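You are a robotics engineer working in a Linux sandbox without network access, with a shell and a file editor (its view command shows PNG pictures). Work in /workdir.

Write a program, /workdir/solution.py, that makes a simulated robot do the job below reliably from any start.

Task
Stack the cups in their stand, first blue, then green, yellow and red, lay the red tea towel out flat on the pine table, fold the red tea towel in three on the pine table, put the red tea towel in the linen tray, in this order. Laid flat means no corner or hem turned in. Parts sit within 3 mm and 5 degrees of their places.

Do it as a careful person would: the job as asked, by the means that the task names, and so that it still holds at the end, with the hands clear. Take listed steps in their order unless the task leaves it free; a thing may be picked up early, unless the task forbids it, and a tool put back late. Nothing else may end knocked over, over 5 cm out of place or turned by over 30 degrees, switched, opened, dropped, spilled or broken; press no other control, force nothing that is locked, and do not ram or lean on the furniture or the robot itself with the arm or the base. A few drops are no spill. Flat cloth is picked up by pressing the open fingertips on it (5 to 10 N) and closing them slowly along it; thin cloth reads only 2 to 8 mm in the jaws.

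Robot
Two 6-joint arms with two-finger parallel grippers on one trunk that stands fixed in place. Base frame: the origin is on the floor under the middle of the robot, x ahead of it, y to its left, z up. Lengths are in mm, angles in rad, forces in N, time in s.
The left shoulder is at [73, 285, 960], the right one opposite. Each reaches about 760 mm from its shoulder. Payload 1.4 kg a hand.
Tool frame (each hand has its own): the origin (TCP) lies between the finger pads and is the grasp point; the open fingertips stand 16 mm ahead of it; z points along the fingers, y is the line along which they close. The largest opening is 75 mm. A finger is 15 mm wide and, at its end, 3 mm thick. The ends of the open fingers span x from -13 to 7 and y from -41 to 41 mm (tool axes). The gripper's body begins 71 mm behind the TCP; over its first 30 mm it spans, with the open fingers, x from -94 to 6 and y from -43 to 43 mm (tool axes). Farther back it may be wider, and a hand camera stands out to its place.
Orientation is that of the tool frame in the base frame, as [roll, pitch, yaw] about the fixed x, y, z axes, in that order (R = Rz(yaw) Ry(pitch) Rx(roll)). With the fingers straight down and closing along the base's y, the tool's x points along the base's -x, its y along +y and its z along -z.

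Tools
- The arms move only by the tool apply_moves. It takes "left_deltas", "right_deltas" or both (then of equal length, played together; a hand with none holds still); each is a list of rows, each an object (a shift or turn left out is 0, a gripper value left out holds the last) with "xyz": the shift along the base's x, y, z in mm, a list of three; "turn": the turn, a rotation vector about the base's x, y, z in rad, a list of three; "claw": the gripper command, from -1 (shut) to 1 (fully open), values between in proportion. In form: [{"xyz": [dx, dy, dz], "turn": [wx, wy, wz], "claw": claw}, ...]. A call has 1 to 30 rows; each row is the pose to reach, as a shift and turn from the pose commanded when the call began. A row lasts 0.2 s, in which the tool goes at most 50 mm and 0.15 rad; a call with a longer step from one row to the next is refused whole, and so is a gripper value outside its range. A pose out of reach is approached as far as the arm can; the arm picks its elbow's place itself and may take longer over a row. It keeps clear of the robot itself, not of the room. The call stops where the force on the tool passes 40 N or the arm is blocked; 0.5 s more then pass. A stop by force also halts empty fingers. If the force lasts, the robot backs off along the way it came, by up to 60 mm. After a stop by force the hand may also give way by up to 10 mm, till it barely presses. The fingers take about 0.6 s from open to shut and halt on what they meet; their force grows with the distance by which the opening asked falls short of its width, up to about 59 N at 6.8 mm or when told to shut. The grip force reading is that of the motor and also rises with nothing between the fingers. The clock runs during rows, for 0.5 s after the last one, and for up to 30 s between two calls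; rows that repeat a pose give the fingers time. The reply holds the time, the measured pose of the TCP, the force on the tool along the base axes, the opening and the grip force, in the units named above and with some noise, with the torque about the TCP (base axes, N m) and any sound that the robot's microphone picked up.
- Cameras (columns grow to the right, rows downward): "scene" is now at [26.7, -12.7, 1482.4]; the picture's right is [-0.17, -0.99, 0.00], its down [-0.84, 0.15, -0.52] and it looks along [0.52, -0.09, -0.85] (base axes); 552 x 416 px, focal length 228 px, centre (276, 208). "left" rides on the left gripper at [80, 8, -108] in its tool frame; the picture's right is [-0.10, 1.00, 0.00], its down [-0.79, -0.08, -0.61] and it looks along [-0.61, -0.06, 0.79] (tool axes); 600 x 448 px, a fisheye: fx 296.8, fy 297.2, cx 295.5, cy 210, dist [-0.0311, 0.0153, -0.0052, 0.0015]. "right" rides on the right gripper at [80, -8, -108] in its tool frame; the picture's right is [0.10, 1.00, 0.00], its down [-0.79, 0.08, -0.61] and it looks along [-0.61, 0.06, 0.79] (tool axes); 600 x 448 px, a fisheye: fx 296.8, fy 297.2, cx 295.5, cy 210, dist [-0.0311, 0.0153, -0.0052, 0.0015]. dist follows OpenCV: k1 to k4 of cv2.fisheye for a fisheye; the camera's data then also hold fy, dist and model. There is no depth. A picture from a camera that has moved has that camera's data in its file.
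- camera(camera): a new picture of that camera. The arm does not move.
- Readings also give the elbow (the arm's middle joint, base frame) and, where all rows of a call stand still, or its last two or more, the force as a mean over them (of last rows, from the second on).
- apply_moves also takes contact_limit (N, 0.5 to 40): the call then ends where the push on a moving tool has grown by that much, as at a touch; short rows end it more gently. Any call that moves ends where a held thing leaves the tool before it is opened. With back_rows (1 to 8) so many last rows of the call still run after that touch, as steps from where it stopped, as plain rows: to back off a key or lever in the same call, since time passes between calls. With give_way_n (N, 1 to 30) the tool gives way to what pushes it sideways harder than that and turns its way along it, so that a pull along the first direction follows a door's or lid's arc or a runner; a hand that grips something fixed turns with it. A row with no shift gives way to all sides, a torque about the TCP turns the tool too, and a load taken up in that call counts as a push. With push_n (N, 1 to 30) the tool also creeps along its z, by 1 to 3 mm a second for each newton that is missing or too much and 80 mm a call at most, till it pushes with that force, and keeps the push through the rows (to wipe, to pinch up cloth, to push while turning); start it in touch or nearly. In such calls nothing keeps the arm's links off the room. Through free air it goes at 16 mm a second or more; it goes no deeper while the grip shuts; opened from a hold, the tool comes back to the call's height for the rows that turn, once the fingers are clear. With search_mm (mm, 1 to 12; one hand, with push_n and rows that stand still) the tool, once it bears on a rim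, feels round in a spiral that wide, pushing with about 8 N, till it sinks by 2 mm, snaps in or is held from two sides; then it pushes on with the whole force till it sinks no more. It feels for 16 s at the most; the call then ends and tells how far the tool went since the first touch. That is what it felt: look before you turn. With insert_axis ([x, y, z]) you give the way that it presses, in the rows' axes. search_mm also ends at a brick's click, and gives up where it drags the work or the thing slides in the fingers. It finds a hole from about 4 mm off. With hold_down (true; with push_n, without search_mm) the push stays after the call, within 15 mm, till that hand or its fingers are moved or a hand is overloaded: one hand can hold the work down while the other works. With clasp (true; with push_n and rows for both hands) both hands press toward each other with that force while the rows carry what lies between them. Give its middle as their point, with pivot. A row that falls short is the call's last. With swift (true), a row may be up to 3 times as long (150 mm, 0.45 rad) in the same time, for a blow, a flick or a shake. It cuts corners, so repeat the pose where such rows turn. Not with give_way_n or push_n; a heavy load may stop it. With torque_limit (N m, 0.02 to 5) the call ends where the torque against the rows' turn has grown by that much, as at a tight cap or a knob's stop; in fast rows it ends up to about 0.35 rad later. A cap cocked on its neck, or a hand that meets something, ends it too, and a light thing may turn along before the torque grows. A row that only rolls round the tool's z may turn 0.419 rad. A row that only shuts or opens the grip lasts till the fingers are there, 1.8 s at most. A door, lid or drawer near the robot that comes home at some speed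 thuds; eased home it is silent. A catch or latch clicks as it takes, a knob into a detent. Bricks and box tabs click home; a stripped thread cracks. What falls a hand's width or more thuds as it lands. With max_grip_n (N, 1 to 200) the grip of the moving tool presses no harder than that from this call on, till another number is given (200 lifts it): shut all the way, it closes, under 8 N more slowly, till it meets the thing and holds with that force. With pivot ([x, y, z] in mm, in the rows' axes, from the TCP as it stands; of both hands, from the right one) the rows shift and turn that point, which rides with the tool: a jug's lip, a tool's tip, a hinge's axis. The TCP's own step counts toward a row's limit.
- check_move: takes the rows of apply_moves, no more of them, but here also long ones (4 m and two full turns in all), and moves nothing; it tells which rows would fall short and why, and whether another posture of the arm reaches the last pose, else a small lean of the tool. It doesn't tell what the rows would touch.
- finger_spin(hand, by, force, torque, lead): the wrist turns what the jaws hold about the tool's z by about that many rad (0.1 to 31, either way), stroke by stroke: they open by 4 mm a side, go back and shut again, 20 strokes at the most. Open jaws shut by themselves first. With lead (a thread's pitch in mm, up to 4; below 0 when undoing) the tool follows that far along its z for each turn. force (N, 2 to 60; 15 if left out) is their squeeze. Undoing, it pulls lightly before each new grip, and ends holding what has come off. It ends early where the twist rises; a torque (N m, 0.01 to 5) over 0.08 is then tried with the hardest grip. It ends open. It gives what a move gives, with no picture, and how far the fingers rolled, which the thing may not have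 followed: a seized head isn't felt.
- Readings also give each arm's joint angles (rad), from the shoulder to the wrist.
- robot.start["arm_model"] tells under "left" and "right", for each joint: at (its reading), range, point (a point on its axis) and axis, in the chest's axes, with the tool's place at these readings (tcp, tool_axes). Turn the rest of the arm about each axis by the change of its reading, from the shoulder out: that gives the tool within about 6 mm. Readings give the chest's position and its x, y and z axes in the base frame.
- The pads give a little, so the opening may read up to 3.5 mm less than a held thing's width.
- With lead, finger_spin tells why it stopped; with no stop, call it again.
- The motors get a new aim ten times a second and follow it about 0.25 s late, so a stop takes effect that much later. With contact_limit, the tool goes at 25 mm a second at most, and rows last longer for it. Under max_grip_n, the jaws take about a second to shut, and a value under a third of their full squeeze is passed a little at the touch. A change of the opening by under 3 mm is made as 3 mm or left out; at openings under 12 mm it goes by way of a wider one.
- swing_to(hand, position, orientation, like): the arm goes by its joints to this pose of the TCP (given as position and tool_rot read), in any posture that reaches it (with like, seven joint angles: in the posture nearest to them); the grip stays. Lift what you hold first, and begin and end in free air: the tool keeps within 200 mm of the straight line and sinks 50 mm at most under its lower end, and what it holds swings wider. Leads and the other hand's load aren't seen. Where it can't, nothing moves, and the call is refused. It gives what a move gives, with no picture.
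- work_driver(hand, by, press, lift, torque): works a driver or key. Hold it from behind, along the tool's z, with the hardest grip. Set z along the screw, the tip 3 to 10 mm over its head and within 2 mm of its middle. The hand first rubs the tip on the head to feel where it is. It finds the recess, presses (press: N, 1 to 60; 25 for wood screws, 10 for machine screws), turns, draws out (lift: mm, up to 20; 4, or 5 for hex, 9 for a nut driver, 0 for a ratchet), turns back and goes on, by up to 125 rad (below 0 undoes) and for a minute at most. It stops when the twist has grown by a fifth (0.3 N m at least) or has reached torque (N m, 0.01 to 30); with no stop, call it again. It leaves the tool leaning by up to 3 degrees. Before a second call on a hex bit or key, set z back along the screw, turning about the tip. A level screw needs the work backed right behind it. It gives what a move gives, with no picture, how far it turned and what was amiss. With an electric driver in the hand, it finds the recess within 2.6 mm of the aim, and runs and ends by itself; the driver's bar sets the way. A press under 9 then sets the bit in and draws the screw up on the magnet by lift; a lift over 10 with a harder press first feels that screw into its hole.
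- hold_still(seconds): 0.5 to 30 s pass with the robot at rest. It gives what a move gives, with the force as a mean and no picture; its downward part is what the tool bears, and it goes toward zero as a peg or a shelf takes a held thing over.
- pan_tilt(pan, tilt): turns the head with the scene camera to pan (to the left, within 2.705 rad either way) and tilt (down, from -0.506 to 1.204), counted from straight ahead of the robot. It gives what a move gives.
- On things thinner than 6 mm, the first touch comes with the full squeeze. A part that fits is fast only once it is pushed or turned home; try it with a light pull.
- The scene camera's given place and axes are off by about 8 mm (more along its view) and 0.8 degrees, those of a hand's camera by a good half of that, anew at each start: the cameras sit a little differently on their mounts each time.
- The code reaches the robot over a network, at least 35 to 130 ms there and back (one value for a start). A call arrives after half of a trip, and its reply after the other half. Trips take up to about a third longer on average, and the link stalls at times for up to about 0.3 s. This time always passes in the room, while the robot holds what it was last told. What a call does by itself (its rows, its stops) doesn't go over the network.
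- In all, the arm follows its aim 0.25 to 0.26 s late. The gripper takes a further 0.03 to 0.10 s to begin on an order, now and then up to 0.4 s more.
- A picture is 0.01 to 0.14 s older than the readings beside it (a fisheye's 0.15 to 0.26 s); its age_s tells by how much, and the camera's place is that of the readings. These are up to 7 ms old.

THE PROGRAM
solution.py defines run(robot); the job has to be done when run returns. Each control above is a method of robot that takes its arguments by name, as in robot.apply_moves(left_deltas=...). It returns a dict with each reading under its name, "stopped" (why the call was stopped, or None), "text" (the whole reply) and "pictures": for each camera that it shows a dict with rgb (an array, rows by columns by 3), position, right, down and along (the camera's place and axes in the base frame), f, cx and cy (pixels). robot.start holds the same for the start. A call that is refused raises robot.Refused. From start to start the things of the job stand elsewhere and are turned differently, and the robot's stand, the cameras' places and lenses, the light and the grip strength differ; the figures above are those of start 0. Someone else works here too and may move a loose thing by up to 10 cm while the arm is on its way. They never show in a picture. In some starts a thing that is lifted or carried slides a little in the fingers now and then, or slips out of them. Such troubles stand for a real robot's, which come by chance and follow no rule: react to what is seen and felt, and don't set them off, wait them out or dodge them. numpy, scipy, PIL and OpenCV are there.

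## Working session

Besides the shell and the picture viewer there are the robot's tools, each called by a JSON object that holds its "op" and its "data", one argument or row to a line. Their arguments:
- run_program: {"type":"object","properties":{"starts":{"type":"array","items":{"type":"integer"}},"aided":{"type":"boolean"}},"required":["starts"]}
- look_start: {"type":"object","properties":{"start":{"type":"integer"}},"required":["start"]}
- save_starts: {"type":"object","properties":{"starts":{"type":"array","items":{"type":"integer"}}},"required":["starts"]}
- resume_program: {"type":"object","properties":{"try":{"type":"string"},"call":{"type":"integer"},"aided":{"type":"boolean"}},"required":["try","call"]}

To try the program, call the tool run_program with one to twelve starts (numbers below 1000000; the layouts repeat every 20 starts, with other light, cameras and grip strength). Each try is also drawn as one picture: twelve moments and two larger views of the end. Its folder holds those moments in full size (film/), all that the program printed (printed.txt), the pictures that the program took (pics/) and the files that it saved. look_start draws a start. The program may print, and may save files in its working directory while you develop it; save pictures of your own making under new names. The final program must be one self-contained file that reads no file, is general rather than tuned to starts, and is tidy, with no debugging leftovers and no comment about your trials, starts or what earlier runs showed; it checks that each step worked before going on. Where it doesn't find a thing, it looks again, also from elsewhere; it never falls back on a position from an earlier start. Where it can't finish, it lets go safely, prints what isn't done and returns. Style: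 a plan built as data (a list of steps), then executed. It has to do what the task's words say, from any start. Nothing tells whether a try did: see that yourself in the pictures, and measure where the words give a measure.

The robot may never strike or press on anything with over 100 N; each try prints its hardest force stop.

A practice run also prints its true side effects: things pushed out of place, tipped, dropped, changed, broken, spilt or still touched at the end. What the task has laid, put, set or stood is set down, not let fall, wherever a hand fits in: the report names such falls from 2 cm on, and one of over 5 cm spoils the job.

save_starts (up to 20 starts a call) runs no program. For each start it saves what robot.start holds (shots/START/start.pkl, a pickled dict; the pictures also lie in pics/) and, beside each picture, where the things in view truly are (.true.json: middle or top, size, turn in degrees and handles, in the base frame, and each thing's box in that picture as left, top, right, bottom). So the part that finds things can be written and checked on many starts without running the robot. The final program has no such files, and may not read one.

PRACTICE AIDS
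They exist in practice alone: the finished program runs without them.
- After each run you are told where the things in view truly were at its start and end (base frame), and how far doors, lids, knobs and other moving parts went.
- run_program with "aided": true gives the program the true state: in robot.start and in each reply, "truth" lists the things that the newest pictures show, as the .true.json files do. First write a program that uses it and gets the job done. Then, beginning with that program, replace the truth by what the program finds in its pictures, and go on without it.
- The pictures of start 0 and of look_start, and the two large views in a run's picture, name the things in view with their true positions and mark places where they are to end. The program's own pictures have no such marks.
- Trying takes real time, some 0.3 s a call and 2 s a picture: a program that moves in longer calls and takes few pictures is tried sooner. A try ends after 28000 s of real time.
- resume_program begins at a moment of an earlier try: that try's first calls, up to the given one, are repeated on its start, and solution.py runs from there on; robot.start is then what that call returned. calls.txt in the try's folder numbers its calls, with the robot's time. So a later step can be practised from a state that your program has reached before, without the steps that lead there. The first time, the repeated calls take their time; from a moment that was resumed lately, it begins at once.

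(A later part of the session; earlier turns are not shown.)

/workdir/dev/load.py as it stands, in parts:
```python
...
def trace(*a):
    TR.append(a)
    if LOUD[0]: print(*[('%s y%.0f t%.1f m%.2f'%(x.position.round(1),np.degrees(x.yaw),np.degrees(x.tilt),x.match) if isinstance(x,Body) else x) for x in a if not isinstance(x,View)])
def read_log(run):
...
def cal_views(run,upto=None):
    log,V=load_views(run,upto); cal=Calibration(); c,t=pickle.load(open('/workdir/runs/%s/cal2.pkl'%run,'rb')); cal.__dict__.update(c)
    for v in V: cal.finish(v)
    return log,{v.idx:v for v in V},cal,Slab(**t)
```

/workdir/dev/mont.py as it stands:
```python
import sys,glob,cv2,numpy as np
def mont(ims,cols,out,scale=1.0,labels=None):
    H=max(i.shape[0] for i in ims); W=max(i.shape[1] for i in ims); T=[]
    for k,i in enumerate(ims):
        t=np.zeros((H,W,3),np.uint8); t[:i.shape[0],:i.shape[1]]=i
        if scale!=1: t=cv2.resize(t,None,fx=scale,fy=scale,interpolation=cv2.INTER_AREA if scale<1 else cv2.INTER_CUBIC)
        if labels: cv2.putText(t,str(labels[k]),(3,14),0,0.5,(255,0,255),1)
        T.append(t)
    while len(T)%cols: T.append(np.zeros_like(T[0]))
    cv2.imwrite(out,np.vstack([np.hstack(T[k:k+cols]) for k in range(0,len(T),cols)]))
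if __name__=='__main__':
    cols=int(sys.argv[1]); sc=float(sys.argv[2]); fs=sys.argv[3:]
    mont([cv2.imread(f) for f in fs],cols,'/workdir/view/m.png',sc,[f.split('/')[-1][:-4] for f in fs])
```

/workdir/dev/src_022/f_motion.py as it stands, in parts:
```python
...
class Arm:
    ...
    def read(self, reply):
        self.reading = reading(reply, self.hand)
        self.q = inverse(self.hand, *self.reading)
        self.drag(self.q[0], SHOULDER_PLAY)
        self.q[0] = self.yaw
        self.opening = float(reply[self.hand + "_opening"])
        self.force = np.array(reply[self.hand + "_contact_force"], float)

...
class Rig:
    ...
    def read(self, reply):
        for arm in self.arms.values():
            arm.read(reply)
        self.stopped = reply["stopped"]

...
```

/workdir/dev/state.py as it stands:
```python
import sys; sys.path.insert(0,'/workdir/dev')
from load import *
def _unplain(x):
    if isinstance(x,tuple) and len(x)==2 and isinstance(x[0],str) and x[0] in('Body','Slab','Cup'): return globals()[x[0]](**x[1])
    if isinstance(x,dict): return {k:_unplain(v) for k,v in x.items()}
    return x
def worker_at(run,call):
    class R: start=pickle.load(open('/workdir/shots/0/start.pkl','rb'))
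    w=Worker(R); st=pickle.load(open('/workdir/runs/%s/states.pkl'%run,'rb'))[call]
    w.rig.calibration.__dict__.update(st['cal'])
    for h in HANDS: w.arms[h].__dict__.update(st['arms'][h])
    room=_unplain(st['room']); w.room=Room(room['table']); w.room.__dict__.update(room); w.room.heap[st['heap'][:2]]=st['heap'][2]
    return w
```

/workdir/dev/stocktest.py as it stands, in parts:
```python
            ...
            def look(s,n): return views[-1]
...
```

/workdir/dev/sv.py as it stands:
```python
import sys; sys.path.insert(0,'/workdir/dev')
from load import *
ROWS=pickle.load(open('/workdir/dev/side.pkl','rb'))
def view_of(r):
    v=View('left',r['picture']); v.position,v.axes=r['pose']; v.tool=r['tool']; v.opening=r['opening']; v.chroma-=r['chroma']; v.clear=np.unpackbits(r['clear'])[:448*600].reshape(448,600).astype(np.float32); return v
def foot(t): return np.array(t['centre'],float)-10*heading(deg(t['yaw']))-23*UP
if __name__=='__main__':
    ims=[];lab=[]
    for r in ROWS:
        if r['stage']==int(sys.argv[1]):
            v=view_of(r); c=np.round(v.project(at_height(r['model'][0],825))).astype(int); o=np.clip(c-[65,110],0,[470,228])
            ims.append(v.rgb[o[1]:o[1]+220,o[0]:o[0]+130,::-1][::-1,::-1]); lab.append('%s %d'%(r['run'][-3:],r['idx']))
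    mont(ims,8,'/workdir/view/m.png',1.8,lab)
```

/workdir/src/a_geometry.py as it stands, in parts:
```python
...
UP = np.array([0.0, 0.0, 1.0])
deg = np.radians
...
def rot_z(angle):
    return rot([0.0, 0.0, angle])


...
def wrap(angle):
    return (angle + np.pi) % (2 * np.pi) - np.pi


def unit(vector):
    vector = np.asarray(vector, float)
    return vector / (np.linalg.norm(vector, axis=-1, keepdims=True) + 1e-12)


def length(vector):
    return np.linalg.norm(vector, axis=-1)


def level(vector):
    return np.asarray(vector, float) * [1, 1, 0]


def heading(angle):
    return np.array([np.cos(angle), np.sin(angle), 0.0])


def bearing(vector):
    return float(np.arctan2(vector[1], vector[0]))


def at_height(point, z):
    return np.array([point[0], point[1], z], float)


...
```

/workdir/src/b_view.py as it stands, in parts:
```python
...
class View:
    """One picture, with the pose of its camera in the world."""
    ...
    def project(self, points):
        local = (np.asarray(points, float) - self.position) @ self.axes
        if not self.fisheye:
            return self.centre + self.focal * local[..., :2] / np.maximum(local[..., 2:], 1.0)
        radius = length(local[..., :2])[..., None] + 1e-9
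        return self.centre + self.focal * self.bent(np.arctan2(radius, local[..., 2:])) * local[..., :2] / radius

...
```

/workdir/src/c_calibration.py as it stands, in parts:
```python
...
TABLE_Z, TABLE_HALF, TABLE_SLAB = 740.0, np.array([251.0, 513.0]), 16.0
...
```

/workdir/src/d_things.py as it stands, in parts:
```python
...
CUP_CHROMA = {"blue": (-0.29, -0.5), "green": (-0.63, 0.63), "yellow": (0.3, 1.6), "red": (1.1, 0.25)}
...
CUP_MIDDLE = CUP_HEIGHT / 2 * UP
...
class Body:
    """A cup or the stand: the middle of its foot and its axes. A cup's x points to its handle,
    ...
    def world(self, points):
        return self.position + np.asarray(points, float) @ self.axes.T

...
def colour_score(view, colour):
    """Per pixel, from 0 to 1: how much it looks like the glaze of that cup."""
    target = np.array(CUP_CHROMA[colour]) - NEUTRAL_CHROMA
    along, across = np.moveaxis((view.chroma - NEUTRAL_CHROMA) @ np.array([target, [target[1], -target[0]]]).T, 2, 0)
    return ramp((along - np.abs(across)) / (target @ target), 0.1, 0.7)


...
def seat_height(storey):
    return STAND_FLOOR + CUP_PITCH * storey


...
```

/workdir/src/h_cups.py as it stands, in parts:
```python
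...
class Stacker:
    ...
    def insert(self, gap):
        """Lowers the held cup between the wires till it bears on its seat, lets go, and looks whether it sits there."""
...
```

```bash
cd /workdir; cat src/b_view.py; cat dev/harness.py
```

```text
# ---------------------------------------------------------------- pictures

WOOD_CHROMA = np.array([0.215, 0.375])
FINGER_TIP = np.array([5.0, 39.3, 16.0])


def sample(image, pixels, outside=0.0):
    """Bilinear samples of an image at pixel positions of any shape."""
    flat = np.nan_to_num(np.asarray(pixels, np.float32), nan=-9.0).reshape(-1, 2)
    padded = np.resize(flat, (-(-len(flat) // 1024), 1024, 2))
    values = cv2.remap(image, np.clip(padded, -9, 3000), None, cv2.INTER_LINEAR,
                       borderValue=(outside,) * 4)
    return values.reshape(-1, *image.shape[2:])[:len(flat)].reshape(pixels.shape[:-1] + image.shape[2:])


def blur(image, sigma):
    return cv2.GaussianBlur(image, (0, 0), sigma)


def ramp(values, low, high):
    return np.clip((values - low) / (high - low), 0, 1).astype(np.float32)


class View:
    """One picture, with the pose of its camera in the world."""

    def __init__(self, name, picture, arm=None):
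        self.name, self.picture = name, picture
        if arm:
            self.q, self.opening, self.tool, self.read_tool = arm.q, arm.opening, arm.pose, arm.reading
        self.fisheye = picture.get("model") == "fisheye"
        self.focal = np.array([picture["f"], picture.get("fy", picture["f"])], float)
        self.centre = np.array([picture["cx"], picture["cy"]], float)
        u, _, vt = np.linalg.svd(np.array([picture[k] for k in ("right", "down", "along")], float).T)
        self.given = np.array(picture["position"], float), u @ vt
        self.position, self.axes = self.given
        self.rgb = np.asarray(picture["rgb"])
        logs = np.log(blur(self.rgb.astype(np.float32), 0.6) + 8)
        self.light = logs.mean(2)
        self.chroma = np.dstack([logs[..., 0] - logs[..., 1], logs[..., 1] - logs[..., 2]])
        self.derived = {}
        self.clear = self.lens()

    def lens(self):
        """1 where the lens shows anything."""
        rim = 1.045 * self.focal[0] if self.fisheye else np.inf
        return (length(self.pixel_grid() - self.centre) < rim).astype(np.float32)

    def pixel_grid(self):
        return np.dstack(np.meshgrid(*map(np.arange, self.light.shape[::-1]))).astype(np.float32)

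    def bent(self, angle):
        square, k = angle * angle, self.picture["dist"]
        return angle * (1 + square * (k[0] + square * (k[1] + square * (k[2] + square * k[3]))))

    def project(self, points):
        local = (np.asarray(points, float) - self.position) @ self.axes
        if not self.fisheye:
            return self.centre + self.focal * local[..., :2] / np.maximum(local[..., 2:], 1.0)
        radius = length(local[..., :2])[..., None] + 1e-9
        return self.centre + self.focal * self.bent(np.arctan2(radius, local[..., 2:])) * local[..., :2] / radius

    def own_rays(self, pixels):
        """Unit rays through pixels, in the camera's axes."""
        flat = (np.asarray(pixels, float) - self.centre) / self.focal
        depth = np.ones(flat.shape[:-1] + (1,))
        if self.fisheye:
            radius = length(flat)[..., None] + 1e-9
            angle = radius.copy()
            for _ in range(4):
                angle += radius - self.bent(angle)
            flat, depth = flat / radius * np.sin(angle), np.cos(angle)
        return unit(np.concatenate([flat, depth], -1))

    def rays(self, pixels):
        return self.own_rays(pixels) @ self.axes.T

    def on_plane(self, pixels, z):
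        rays = self.rays(pixels)
        return self.position + rays * (z - self.position[2]) / np.minimum(rays[..., 2:], -1e-3)

    def look(self, image, points, outside=0.0):
        return sample(image, self.project(points), outside)

    def sees(self, points):
        return self.look(self.clear, points) > 0.99

    def features(self):
        return np.dstack([0.7 * self.light, 1.5 * self.chroma])

    def normals(self, points, outward):
        """Pixels of outline points and the outline's unit normals there, pointing outward.

        outward holds two world vectors for each point: the tangent, and a way out of the shape."""
        pixels = self.project(points)
        tangent = unit(self.project(points + outward[:, 0]) - pixels)
        normal = np.c_[-tangent[:, 1], tangent[:, 0]]
        away = ((self.project(points + outward[:, 1]) - pixels) * normal).sum(1)
        return pixels, normal * np.where(away < 0, -1, 1)[:, None]

    def cover(self, points, grow=0):
        """Mask of the convex hull of world points."""
        mask = np.zeros(self.light.shape, np.uint8)
        pixels = np.clip(self.project(points.reshape(-1, 3)), -2000, 2000)
        cv2.fillConvexPoly(mask, cv2.convexHull(np.round(pixels * 8).astype(np.int32)), 1, shift=3)
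        return cv2.dilate(mask, np.ones((2 * grow + 1,) * 2, np.uint8)) > 0

    def mask_gripper(self, position, axes):
        """Marks the pixels that this camera's own hand covers."""
        self.clear = self.lens()
        for part in gripper_parts(self.opening)[:5]:
            self.clear[self.cover(position + lattice(part, 15.0) @ axes.T, 3)] = 0


def derived(make):
    """Lets a view keep the last two images that were made from it."""
    @wraps(make)
    def image(view, *options):
        if (make, options) not in view.derived:
            view.derived = dict([*view.derived.items(), ((make, options), make(view, *options).astype(np.float32))][-2:])
        return view.derived[make, options]
    return image


def box(xs, ys, zs):
    return np.array([[x, y, z] for x in xs for y in ys for z in zs], float)


def lattice(corners, step):
    """Points at most a step apart on all lines between the corners of a convex part."""
    lines = [np.linspace(a, b, int(length(a - b) / step) + 2) for a, b in combinations(corners, 2)]
    return np.vstack(lines)


def gripper_parts(opening):
    """Corners of the hand's convex parts in tool axes: fingers, palm, wrist, camera and its stalk."""
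    tip = np.array([[7, 0, 16], [7, 3, 16], [-3, 0, 16], [-3, 3, 16], [8, 0, -8], [7, 9, -8], [-26, 0, -8], [-26, 6, -8]])
    root = np.array([[8, 0, -8], [7, 9, -8], [-26, 0, -8], [-26, 6, -8], [9, 0, -66], [9, 27, -58], [8, 20, -36],
                     [-92, 0, -54], [-92, 24, -54]])
    fingers = [(part + [0, opening / 2, 0]) * [1, side, 1] for part in (tip, root) for side in (1, -1)]
    return fingers + [box((6, -94), (-45, 45), (-66, -88)), box((-14, -128), (-45, 45), (-140, -215)),
                      box((-14, -93), (-32, 32), (-85, -140)),
                      np.array([[x, y, z] for x, z in ((91, -107), (102, -123), (84, -140), (68, -119)) for y in (-22, 22)]),
                      box((-14, 75), (-12, 12), (-121, -129))]


def strongest_step(profiles, offsets, sharpness=0.3):
    """Where each sampled profile of edge strength peaks, and how strongly."""
    index = (profiles * np.exp(-sharpness * (offsets / offsets[-1]) ** 2)).argmax(1)
    inside = (index > 0) & (index < len(offsets) - 1)
    return offsets[index], profiles[np.arange(len(index)), index] * inside


def finger_tip_pixels(views):
    """Pixels of the open fingertips, from pictures with differing backgrounds; None if unclear."""
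    view = views[0]
    light = np.max([np.log(blur(v.rgb.astype(np.float32), 0.7).max(2) + 8) for v in views], 0)
    position, axes = view.tool
    shifts = np.dstack(np.meshgrid(*[np.arange(-14, 14.1, 0.5)] * 2)).reshape(-1, 1, 2)
    found = []
    for side in (1, -1):
        outline = np.array([[-9, -1.2, 0], [0, -1.2, 0], [0, 1.2, 0], [-2, 7.5, -17]]) * [1, side, 1]
        tip = FINGER_TIP * [1, side, 1]
        corners = view.project(position + (tip + outline) @ axes.T)
        points, normals = [], []
        for a, b, count in zip(corners, corners[1:], (10, 8, 10)):
            points += [a + (b - a) * t for t in np.linspace(0.15, 0.85, count)]
            normals += [unit([b[1] - a[1], a[0] - b[0]]) * side] * count
        points, normals = np.array(points) + shifts, 1.5 * np.array(normals)
        score = np.clip(sample(light, points + normals) - sample(light, points - normals), -0.2, 1.5).mean(1)
        if score.max() < 0.15:
            return None
        found.append(view.project(position + axes @ tip) + shifts[score.argmax(), 0])
    return np.array(found)

import pickle as _pk, os as _os, copy as _copy, sys as _sys, traceback as _tb
np.set_printoptions(precision=2,suppress=True,linewidth=200)
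SPY=[None]
def _plain(x):
    if isinstance(x,(Body,Slab)): return (type(x).__name__,{k:_plain(v) for k,v in x.__dict__.items()})
    if isinstance(x,dict): return {k:_plain(v) for k,v in x.items()}
    return _copy.deepcopy(x)
def _unplain(x):
    if isinstance(x,tuple) and len(x)==2 and isinstance(x[0],str) and x[0] in('Body','Slab','Cup'): return globals()[x[0]](**x[1])
    if isinstance(x,dict): return {k:_unplain(v) for k,v in x.items()}
    return x
class Spy:
    """dev only: records every call, and the worker's state after it"""
    def __init__(s,robot):
        s._r=robot; s.start=robot.start; s.Refused=robot.Refused; s.log=open('log.pk2','wb'); _pk.dump((0,'start',{},robot.start),s.log); s.limit=1e9; s.n=0; s.truth=robot.start.get('truth'); s.w=None; s.states={}; s.extra={}
        SPY[0]=s; s.file=open('trace.txt','w'); s.clock=0
    def snap(s):
        w=s.w
        if w is None or w.room is None: return
        s.states[s.n]=dict(cal=_plain(w.rig.calibration.__dict__),arms={h:_plain({k:v for k,v in a.__dict__.items() if k!='calibration'}) for h,a in w.arms.items()},
            room=_plain({k:v for k,v in w.room.__dict__.items() if k not in('grid','heap')}),heap=tuple(i.astype(np.int16) for i in np.nonzero(w.room.heap))+(w.room.heap[w.room.heap>0].astype(np.uint8),),extra=_plain(s.extra))
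    def __getattr__(s,name):
        f=getattr(s._r,name)
        def call(**kw):
            s.snap(); s.n+=1
            
            if s.clock>s.limit: raise KeyboardInterrupt
            r=f(**kw); _pk.dump((s.n,name,kw,r),s.log); s.clock=r.get('clock',s.clock)
            if r.get('truth') and r.get('pictures'): s.truth=r['truth']
            if r.get('stopped'): trace('[stopped]',r['stopped'][:150])
            return r
        return call
    def save(s):
        s.snap(); s.log.close(); _pk.dump(s.states,open('states.pkl','wb')); s.file.close()
        if s.w and s.w.room: _pk.dump((s.w.rig.calibration.__dict__,s.w.room.table.__dict__),open('cal2.pkl','wb'))
def begin(robot,run=None,call=None):
    spy=Spy(robot)
    if run: spy.start=_pk.load(open('/workdir/runs/013_start12/log.pkl','rb'))[0][2] if 'left_position' not in robot.start else robot.start
    w=spy.w=Worker(spy)
    if run:
        st=_pk.load(open('/workdir/runs/%s/states.pkl'%run,'rb'))[call]; spy.n=call; spy.extra=_unplain(st['extra'])
        w.rig.calibration.__dict__.update(st['cal'])
        for h in HANDS: w.arms[h].__dict__.update(st['arms'][h])
        room=_unplain(st['room']); w.room=Room(room['table']); w.room.__dict__.update(room); w.room.heap[st['heap'][:2]]=st['heap'][2]
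    return spy,w
def guarded(spy,f):
    try: f()
    except Failure as e: print('FAIL',e); trace('FAIL',e)
    except KeyboardInterrupt: print('TIME LIMIT'); trace('FAIL','time limit')
    except Exception: print(_tb.format_exc()[-1500:])
    finally:
        import resource; trace('END','MB',resource.getrusage(resource.RUSAGE_SELF).ru_maxrss//1024,'cpu',resource.getrusage(resource.RUSAGE_SELF).ru_utime); spy.save()
def T(name): return [t for t in SPY[0].truth or [] if name in t['name']]
def err(rig,h):
    a=rig.arms[h]; p,R=a.pose; g,G=a.pose_at(a.goal)
    return 'pos %s err %s rot %s F %s open %.1f'%(p.round(1),(p-g).round(1),np.degrees(turn_of(R@G.T)).round(1),a.force,a.opening)
def _dots(im,px,col,s=1,o=(0,0),r=1):
    for u in (np.asarray(px).reshape(-1,2)-o+.5)*s-.5:
        if np.all(np.abs(u)<5000): cv2.circle(im,tuple(np.round(u*8).astype(int)),int(r*8),col,-1,cv2.LINE_AA,3)
def _b(b): return '%s y%.0f t%.1f m%.2f'%(b.position.round(1),np.degrees(b.yaw),np.degrees(b.tilt),b.match)
def trace(tag,*a):
    n=SPY[0].n if SPY[0] else 0
    views=[x for x in a if isinstance(x,View)]
    print(n,'%.0fs'%SPY[0].clock,tag,*[_b(x) if isinstance(x,Body) else (str(x.round(1)).replace('\n','') if isinstance(x,np.ndarray) else round(x,2) if isinstance(x,float) else x) for x in a if not isinstance(x,View)],file=SPY[0].file,flush=True)
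    if views and tag=='side':
        v=views[0]; B=[x for x in a if isinstance(x,Body)]; c=np.round(v.project((B[0].position+B[2].position)/2+20*UP)).astype(int); o=np.clip(c-[70,100],0,[460,248])
        im=cv2.resize(v.rgb[o[1]:o[1]+200,o[0]:o[0]+140,::-1],None,fx=3,fy=3,interpolation=cv2.INTER_CUBIC); cup=replace(B[1],position=B[1].position+B[0].world(CUP_MIDDLE)-B[1].world(CUP_MIDDLE))
        _dots(im,outline(v,cup.world(CUP_BODY),30)[1],(255,255,255),3,o); _dots(im,outline(v,B[3].world(CUP_WALL if B[2].position[2]>742 else STAND_DISC),30)[1],(255,0,255),3,o)
        cv2.imwrite('t%03d_side.jpg'%n,im[::-1,::-1])
    if views and tag in('see','both'):
        v=views[0]; im=cv2.resize(v.rgb[...,::-1],None,fx=2,fy=2,interpolation=cv2.INTER_CUBIC); B=[x for x in a if isinstance(x,Body)]
        _dots(im,outline(v,B[1].world(CUP_BODY),40)[1],(255,255,255),2); _dots(im,v.project(B[1].world(HANDLE_LINE)),(255,0,255),2); _dots(im,v.project(B[1].world(CUP_MOUTH[::3])),(255,255,0),2)
        if tag=='both': _dots(im,v.project(B[3].world(wire_points(np.arange(151,0,-10.)))),(255,0,255),2); _dots(im,v.project(B[3].world(STAND_DISC[:48:2])),(255,0,0),2)
        cv2.imwrite('t%03d_%s.jpg'%(n,tag),im[:600,200:1000])
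START=int((_os.getcwd().split('start')[-1]).split('_')[0]) if 'start' in _os.getcwd() else int(_os.environ.get('V',0))
FAKE='fake' in _sys.argv[0]
def truth_text():
    t=T('towel') if SPY[0] else None
    if not t: return ''
    t=t[0]; c=np.array(t['own_corners'],float)
    return 'TRUE %.2f top %d %s sides %s'%(t['lies_open'],t['top_z'],str(c.round().astype(int).tolist()).replace(' ',''),length(c-np.roll(c,-1,0)).round().astype(int))
```

```bash
cd /workdir; cat > dev/lowset.py <<'E'
exec(open('/workdir/dev/state.py').read())
import re
rows=[]
for pat in sys.argv[1:]:
  for d in sorted(glob.glob('/workdir/runs/%s*'%pat)):
    run=d.split('/')[-1]; L=open(d+'/trace.txt').read().splitlines(); R=[]; ST=pickle.load(open(d+'/states.pkl','rb')); log=read_log(run)
    cams=[i for i,e in enumerate(log) if e and e[0]=='camera' and e[1]['camera']=='right']
    ins=None
    for l in L:
        p=l.split()
        if len(p)<3: continue
        if p[2]=='ADVANCE': col=p[3]; gap=int(p[4]); ins=None; lows=[]
        if p[2]=='both': ins=int(p[0])
        if p[2]=='lower': lows.append(int(p[0]))
        if p[2]=='DONE' and p[3]=='stack' and ins:
            later=[c for c in cams if ins<c<int(p[0])]
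            for st,i in zip(('hover','low','back'),[ins]+later): R.append(dict(run=run,idx=i,colour=col,gap=gap,stage=st))
    if not R: continue
    log,V,cal,table=cal_views(run,{r['idx'] for r in R})
    for r in R:
        v=V[r['idx']]; T=v.truth or []; s=[t for t in T if 'stand' in t['name']]
        if not s: continue
        r['stand']=s[0]; r['pile']=sorted([t for t in T if 'stacking' in t['name'] and length(level(np.array(t['centre'])-s[0]['centre']))<30],key=lambda t:t['centre'][2])
        w=_unplain(ST[r['idx']-1]['room']); r['model']=(w['stand'].position,w['stand'].axes); r['chroma']=cal.tint['right']
        r['picture']=v.picture; r['pose']=(v.position,v.axes); r['tool']=v.tool; r['clear']=np.packbits(v.clear>0); r['opening']=v.opening
        rows.append(r)
pickle.dump(rows,open('/workdir/dev/low.pkl','wb')); print(len(rows))
E
cat > dev/lv.py <<'E'
import sys; sys.path.insert(0,'/workdir/dev')
from load import *
ROWS=pickle.load(open('/workdir/dev/low.pkl','rb'))
def view_of(r):
    v=View('right',r['picture']); v.position,v.axes=r['pose']; v.tool=r['tool']; v.opening=r['opening']; v.chroma-=r['chroma']; v.clear=np.unpackbits(r['clear'])[:448*600].reshape(448,600).astype(np.float32); return v
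def foot(t): return np.array(t['centre'],float)-10*heading(deg(t['yaw']))-23*UP
if __name__=='__main__':
    ims=[];lab=[]
    for r in ROWS:
        if r['stage']==sys.argv[1] and r['run'][-3:] in sys.argv[2:]:
            ims.append(r['picture']['rgb'][:,190:410,::-1]); lab.append('%s %d'%(r['run'][-3:],r['idx']))
    mont(ims,8,'/workdir/view/m.png',1.05,lab)
E
python3 dev/lowset.py 040; python3 dev/lv.py low 160 161 162 164
```

```text
72
```

View /workdir/view/m.png

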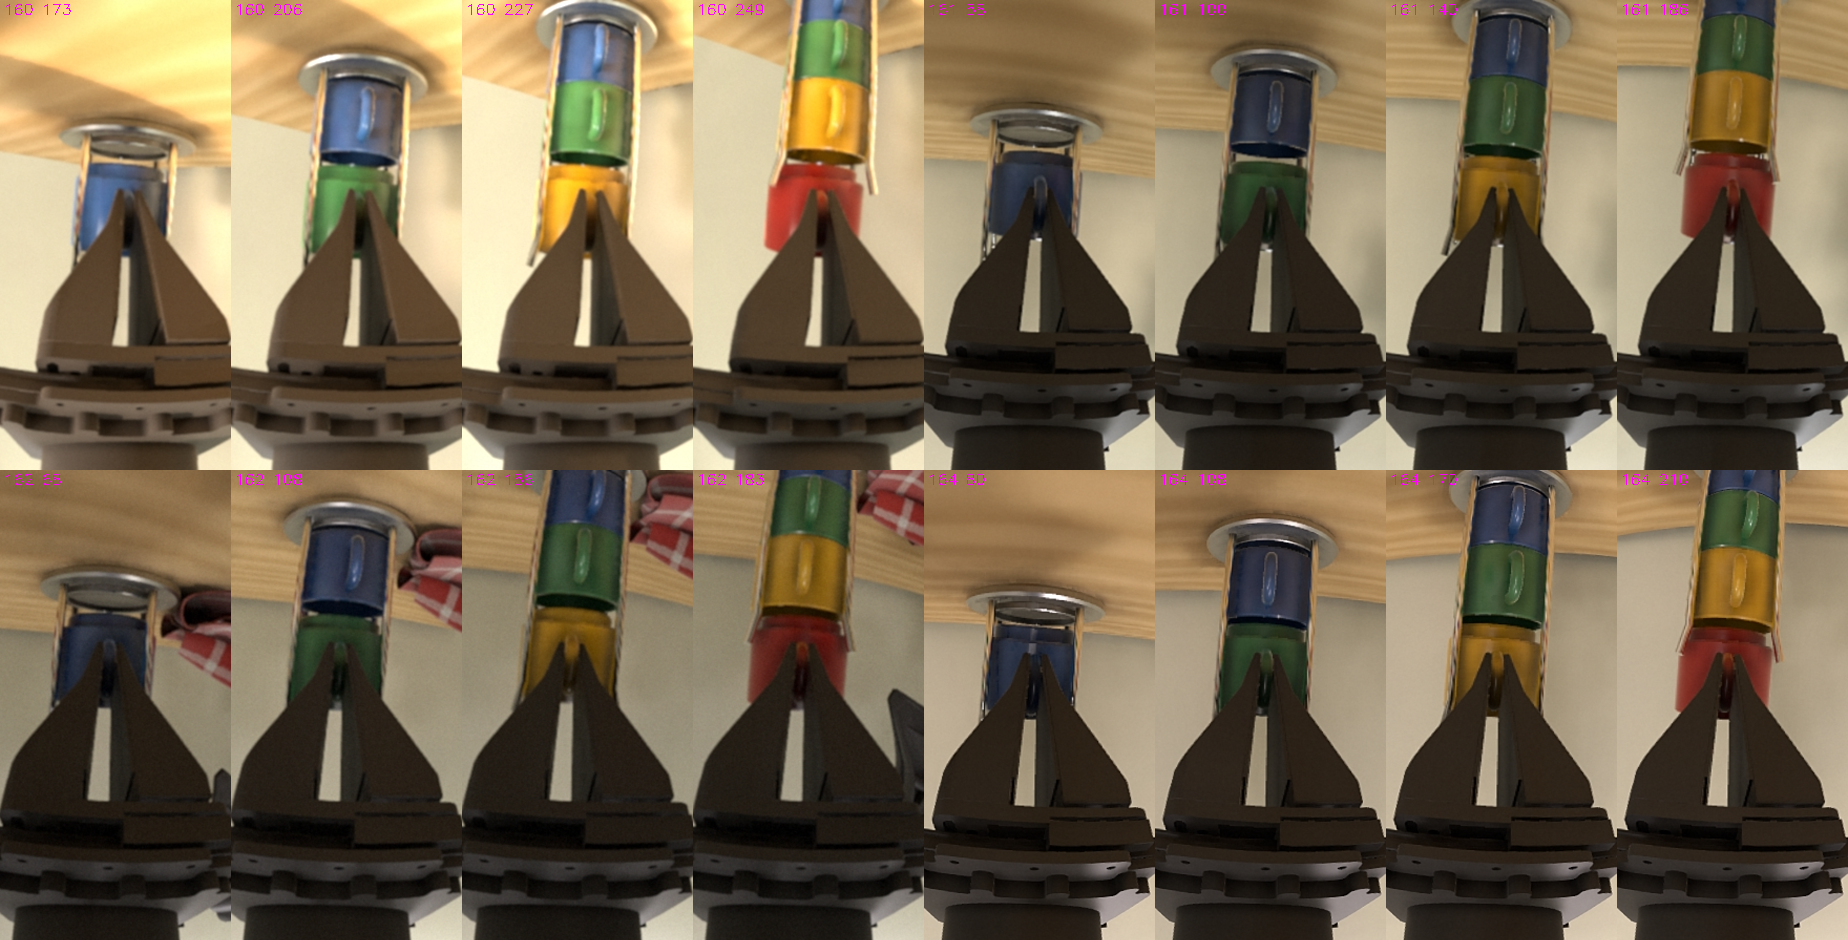

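```bash
cd /workdir; cat > dev/lv2.py <<'E'
from lv import *
ims=[];lab=[]
for r in ROWS:
    if r['stage']=='low' and r['colour'] in('blue','green'):
        v=view_of(r); c=np.round(v.project(r['model'][0]+25*UP)).astype(int); o=np.clip(c-[80,45],0,999)
        ims.append(v.rgb[o[1]:o[1]+110,o[0]:o[0]+160,::-1][::-1,::-1]); lab.append('%s %d'%(r['run'][-3:],r['idx']))
mont(ims,4,'/workdir/view/m.png',3,lab)
E
cd dev; python3 lv2.py
```

```text
(no output)
```

View /workdir/view/m.png

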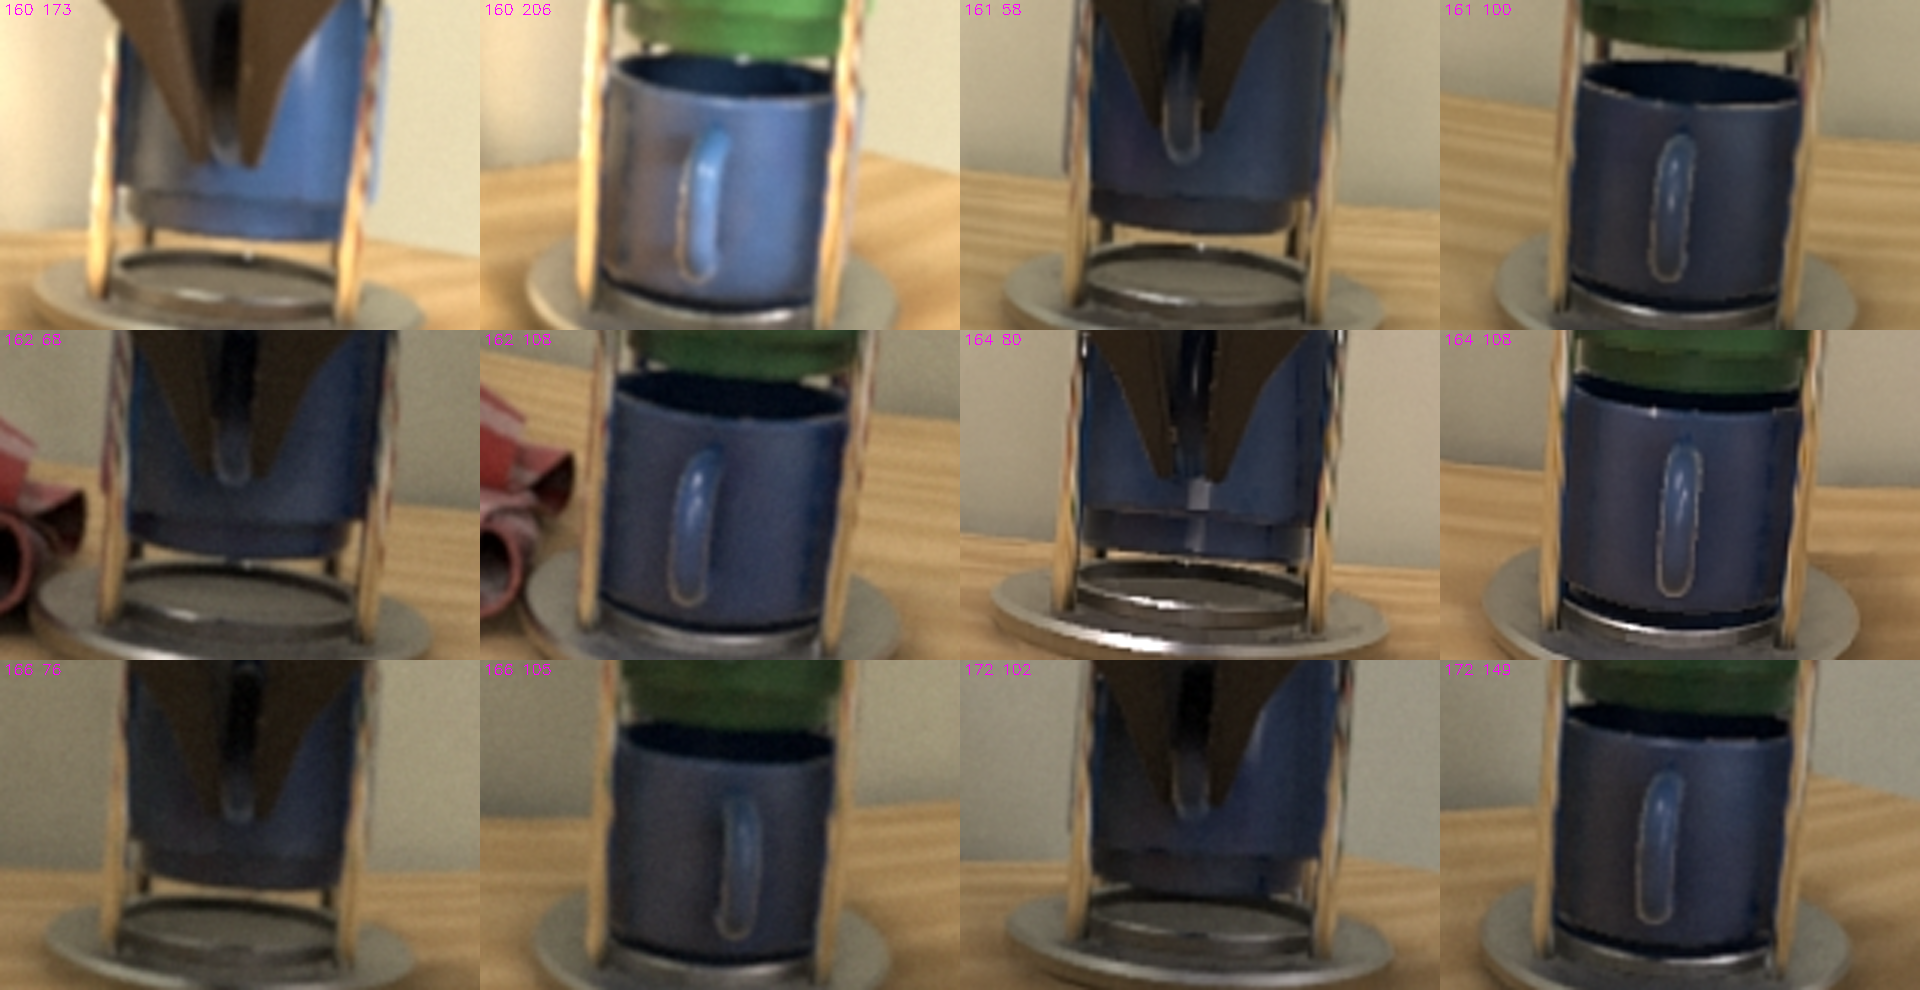

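```bash
cd /workdir; cat > dev/sv2.py <<'E'
from sv import *
def align(v,cups,reach=36):
    "coarse: shift of the camera so that the cups' colours fill their outlines"
    mid=np.mean([c.world(CUP_MIDDLE) for c in cups.values()],0); ray=unit(mid-v.position); aside=unit(np.cross(ray,UP)); up=np.cross(aside,ray)
    span=np.arange(-reach,reach+.1,1.5); shifts=(span[:,None,None]*aside+span[None,:,None]*up).reshape(-1,1,3); score=0
    for name,c in cups.items():
        inner=np.array([c.position+r*(np.cos(a)*unit(level(-ray))+np.sin(a)*aside)+z*UP for r in(26,) for a in np.arcsin(np.linspace(-.85,.85,7)) for z in(10,18,26,34,42)])
        outer=np.array([c.position+s*33*aside+z*UP for s in(1,-1) for z in(10,18,26,34,42)]+[c.position+26*unit(level(-ray))+s*aside-5*UP for s in(-15,-8,0,8,15)])
        im=colour_score(v,name); score=score+v.look(im,inner+shifts).mean(1)-v.look(im,outer+shifts).mean(1)
    b=score.argmax(); v.position=v.position-shifts[b,0]; return shifts[b,0]@aside,shifts[b,0]@up,score[b]/len(cups)
def bodies(r):
    names=list(CUP_CHROMA); k=names.index(r['colour']); cups={}
    for i in range(k): cups[names[i]]=Body(at_height(r['model'][0],TABLE_Z+seat_height(i)),rot_z(r['model'][1]))
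    cups[r['colour']]=Body(r['cup'][0],rot_z(r['cup'][1])); return cups
if __name__=='__main__':
  ims=[];lab=[]
  for r in ROWS:
    if r['stage']==int(sys.argv[1]):
        v=view_of(r); cups=bodies(r); a=align(v,cups); c=cups[r['colour']]; d=length(c.position-v.position); print(r['run'],r['idx'],np.round(a,2),round(d),round(np.degrees(wrap(c.yaw+np.pi-bearing(c.position-v.position)))))
        px=v.project(c.position); s=d/297*4.2; M=np.array([[-s,0,180+s*px[0]],[0,-s,200+s*px[1]]])
        im=cv2.warpAffine(v.rgb[...,::-1].copy(),M,(360,380),flags=cv2.INTER_CUBIC); ims.append(im); lab.append('%s %d'%(r['run'][-3:],r['idx']))
  mont(ims,5,'/workdir/view/m.png',1,lab)
E
cd dev; python3 sv2.py 1
```

```text
040_start161 59 [6.   9.   0.56] 327 65
040_start161 101 [ 6.   10.5   0.45] 282 68
040_start161 141 [6.   4.5  0.42] 276 68
040_start161 187 [6.  6.  0.5] 271 68
040_start162 69 [ 4.5  15.    0.41] 317 113
040_start162 109 [ 7.5  12.    0.44] 282 70
040_start162 157 [9.   6.   0.44] 271 70
040_start162 184 [1.5  6.   0.43] 262 116
040_start164 81 [-1.5  10.5   0.56] 424 65
040_start164 109 [-3.    4.5   0.46] 383 65
040_start164 171 [-3.    7.5   0.42] 352 55
040_start164 211 [1.5  6.   0.52] 347 56
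040_start166 77 [-0.   7.5  0.5] 436 56
040_start166 106 [3.   6.   0.45] 398 58
040_start166 170 [3.   3.   0.43] 391 58
040_start166 211 [-1.5   3.    0.54] 353 55
040_start172 103 [-6.    7.5   0.39] 489 42
040_start172 150 [-0.    4.5   0.42] 454 45
040_start172 179 [-1.5   6.    0.37] 447 45
040_start172 449 [1.5  4.5  0.52] 507 55
```

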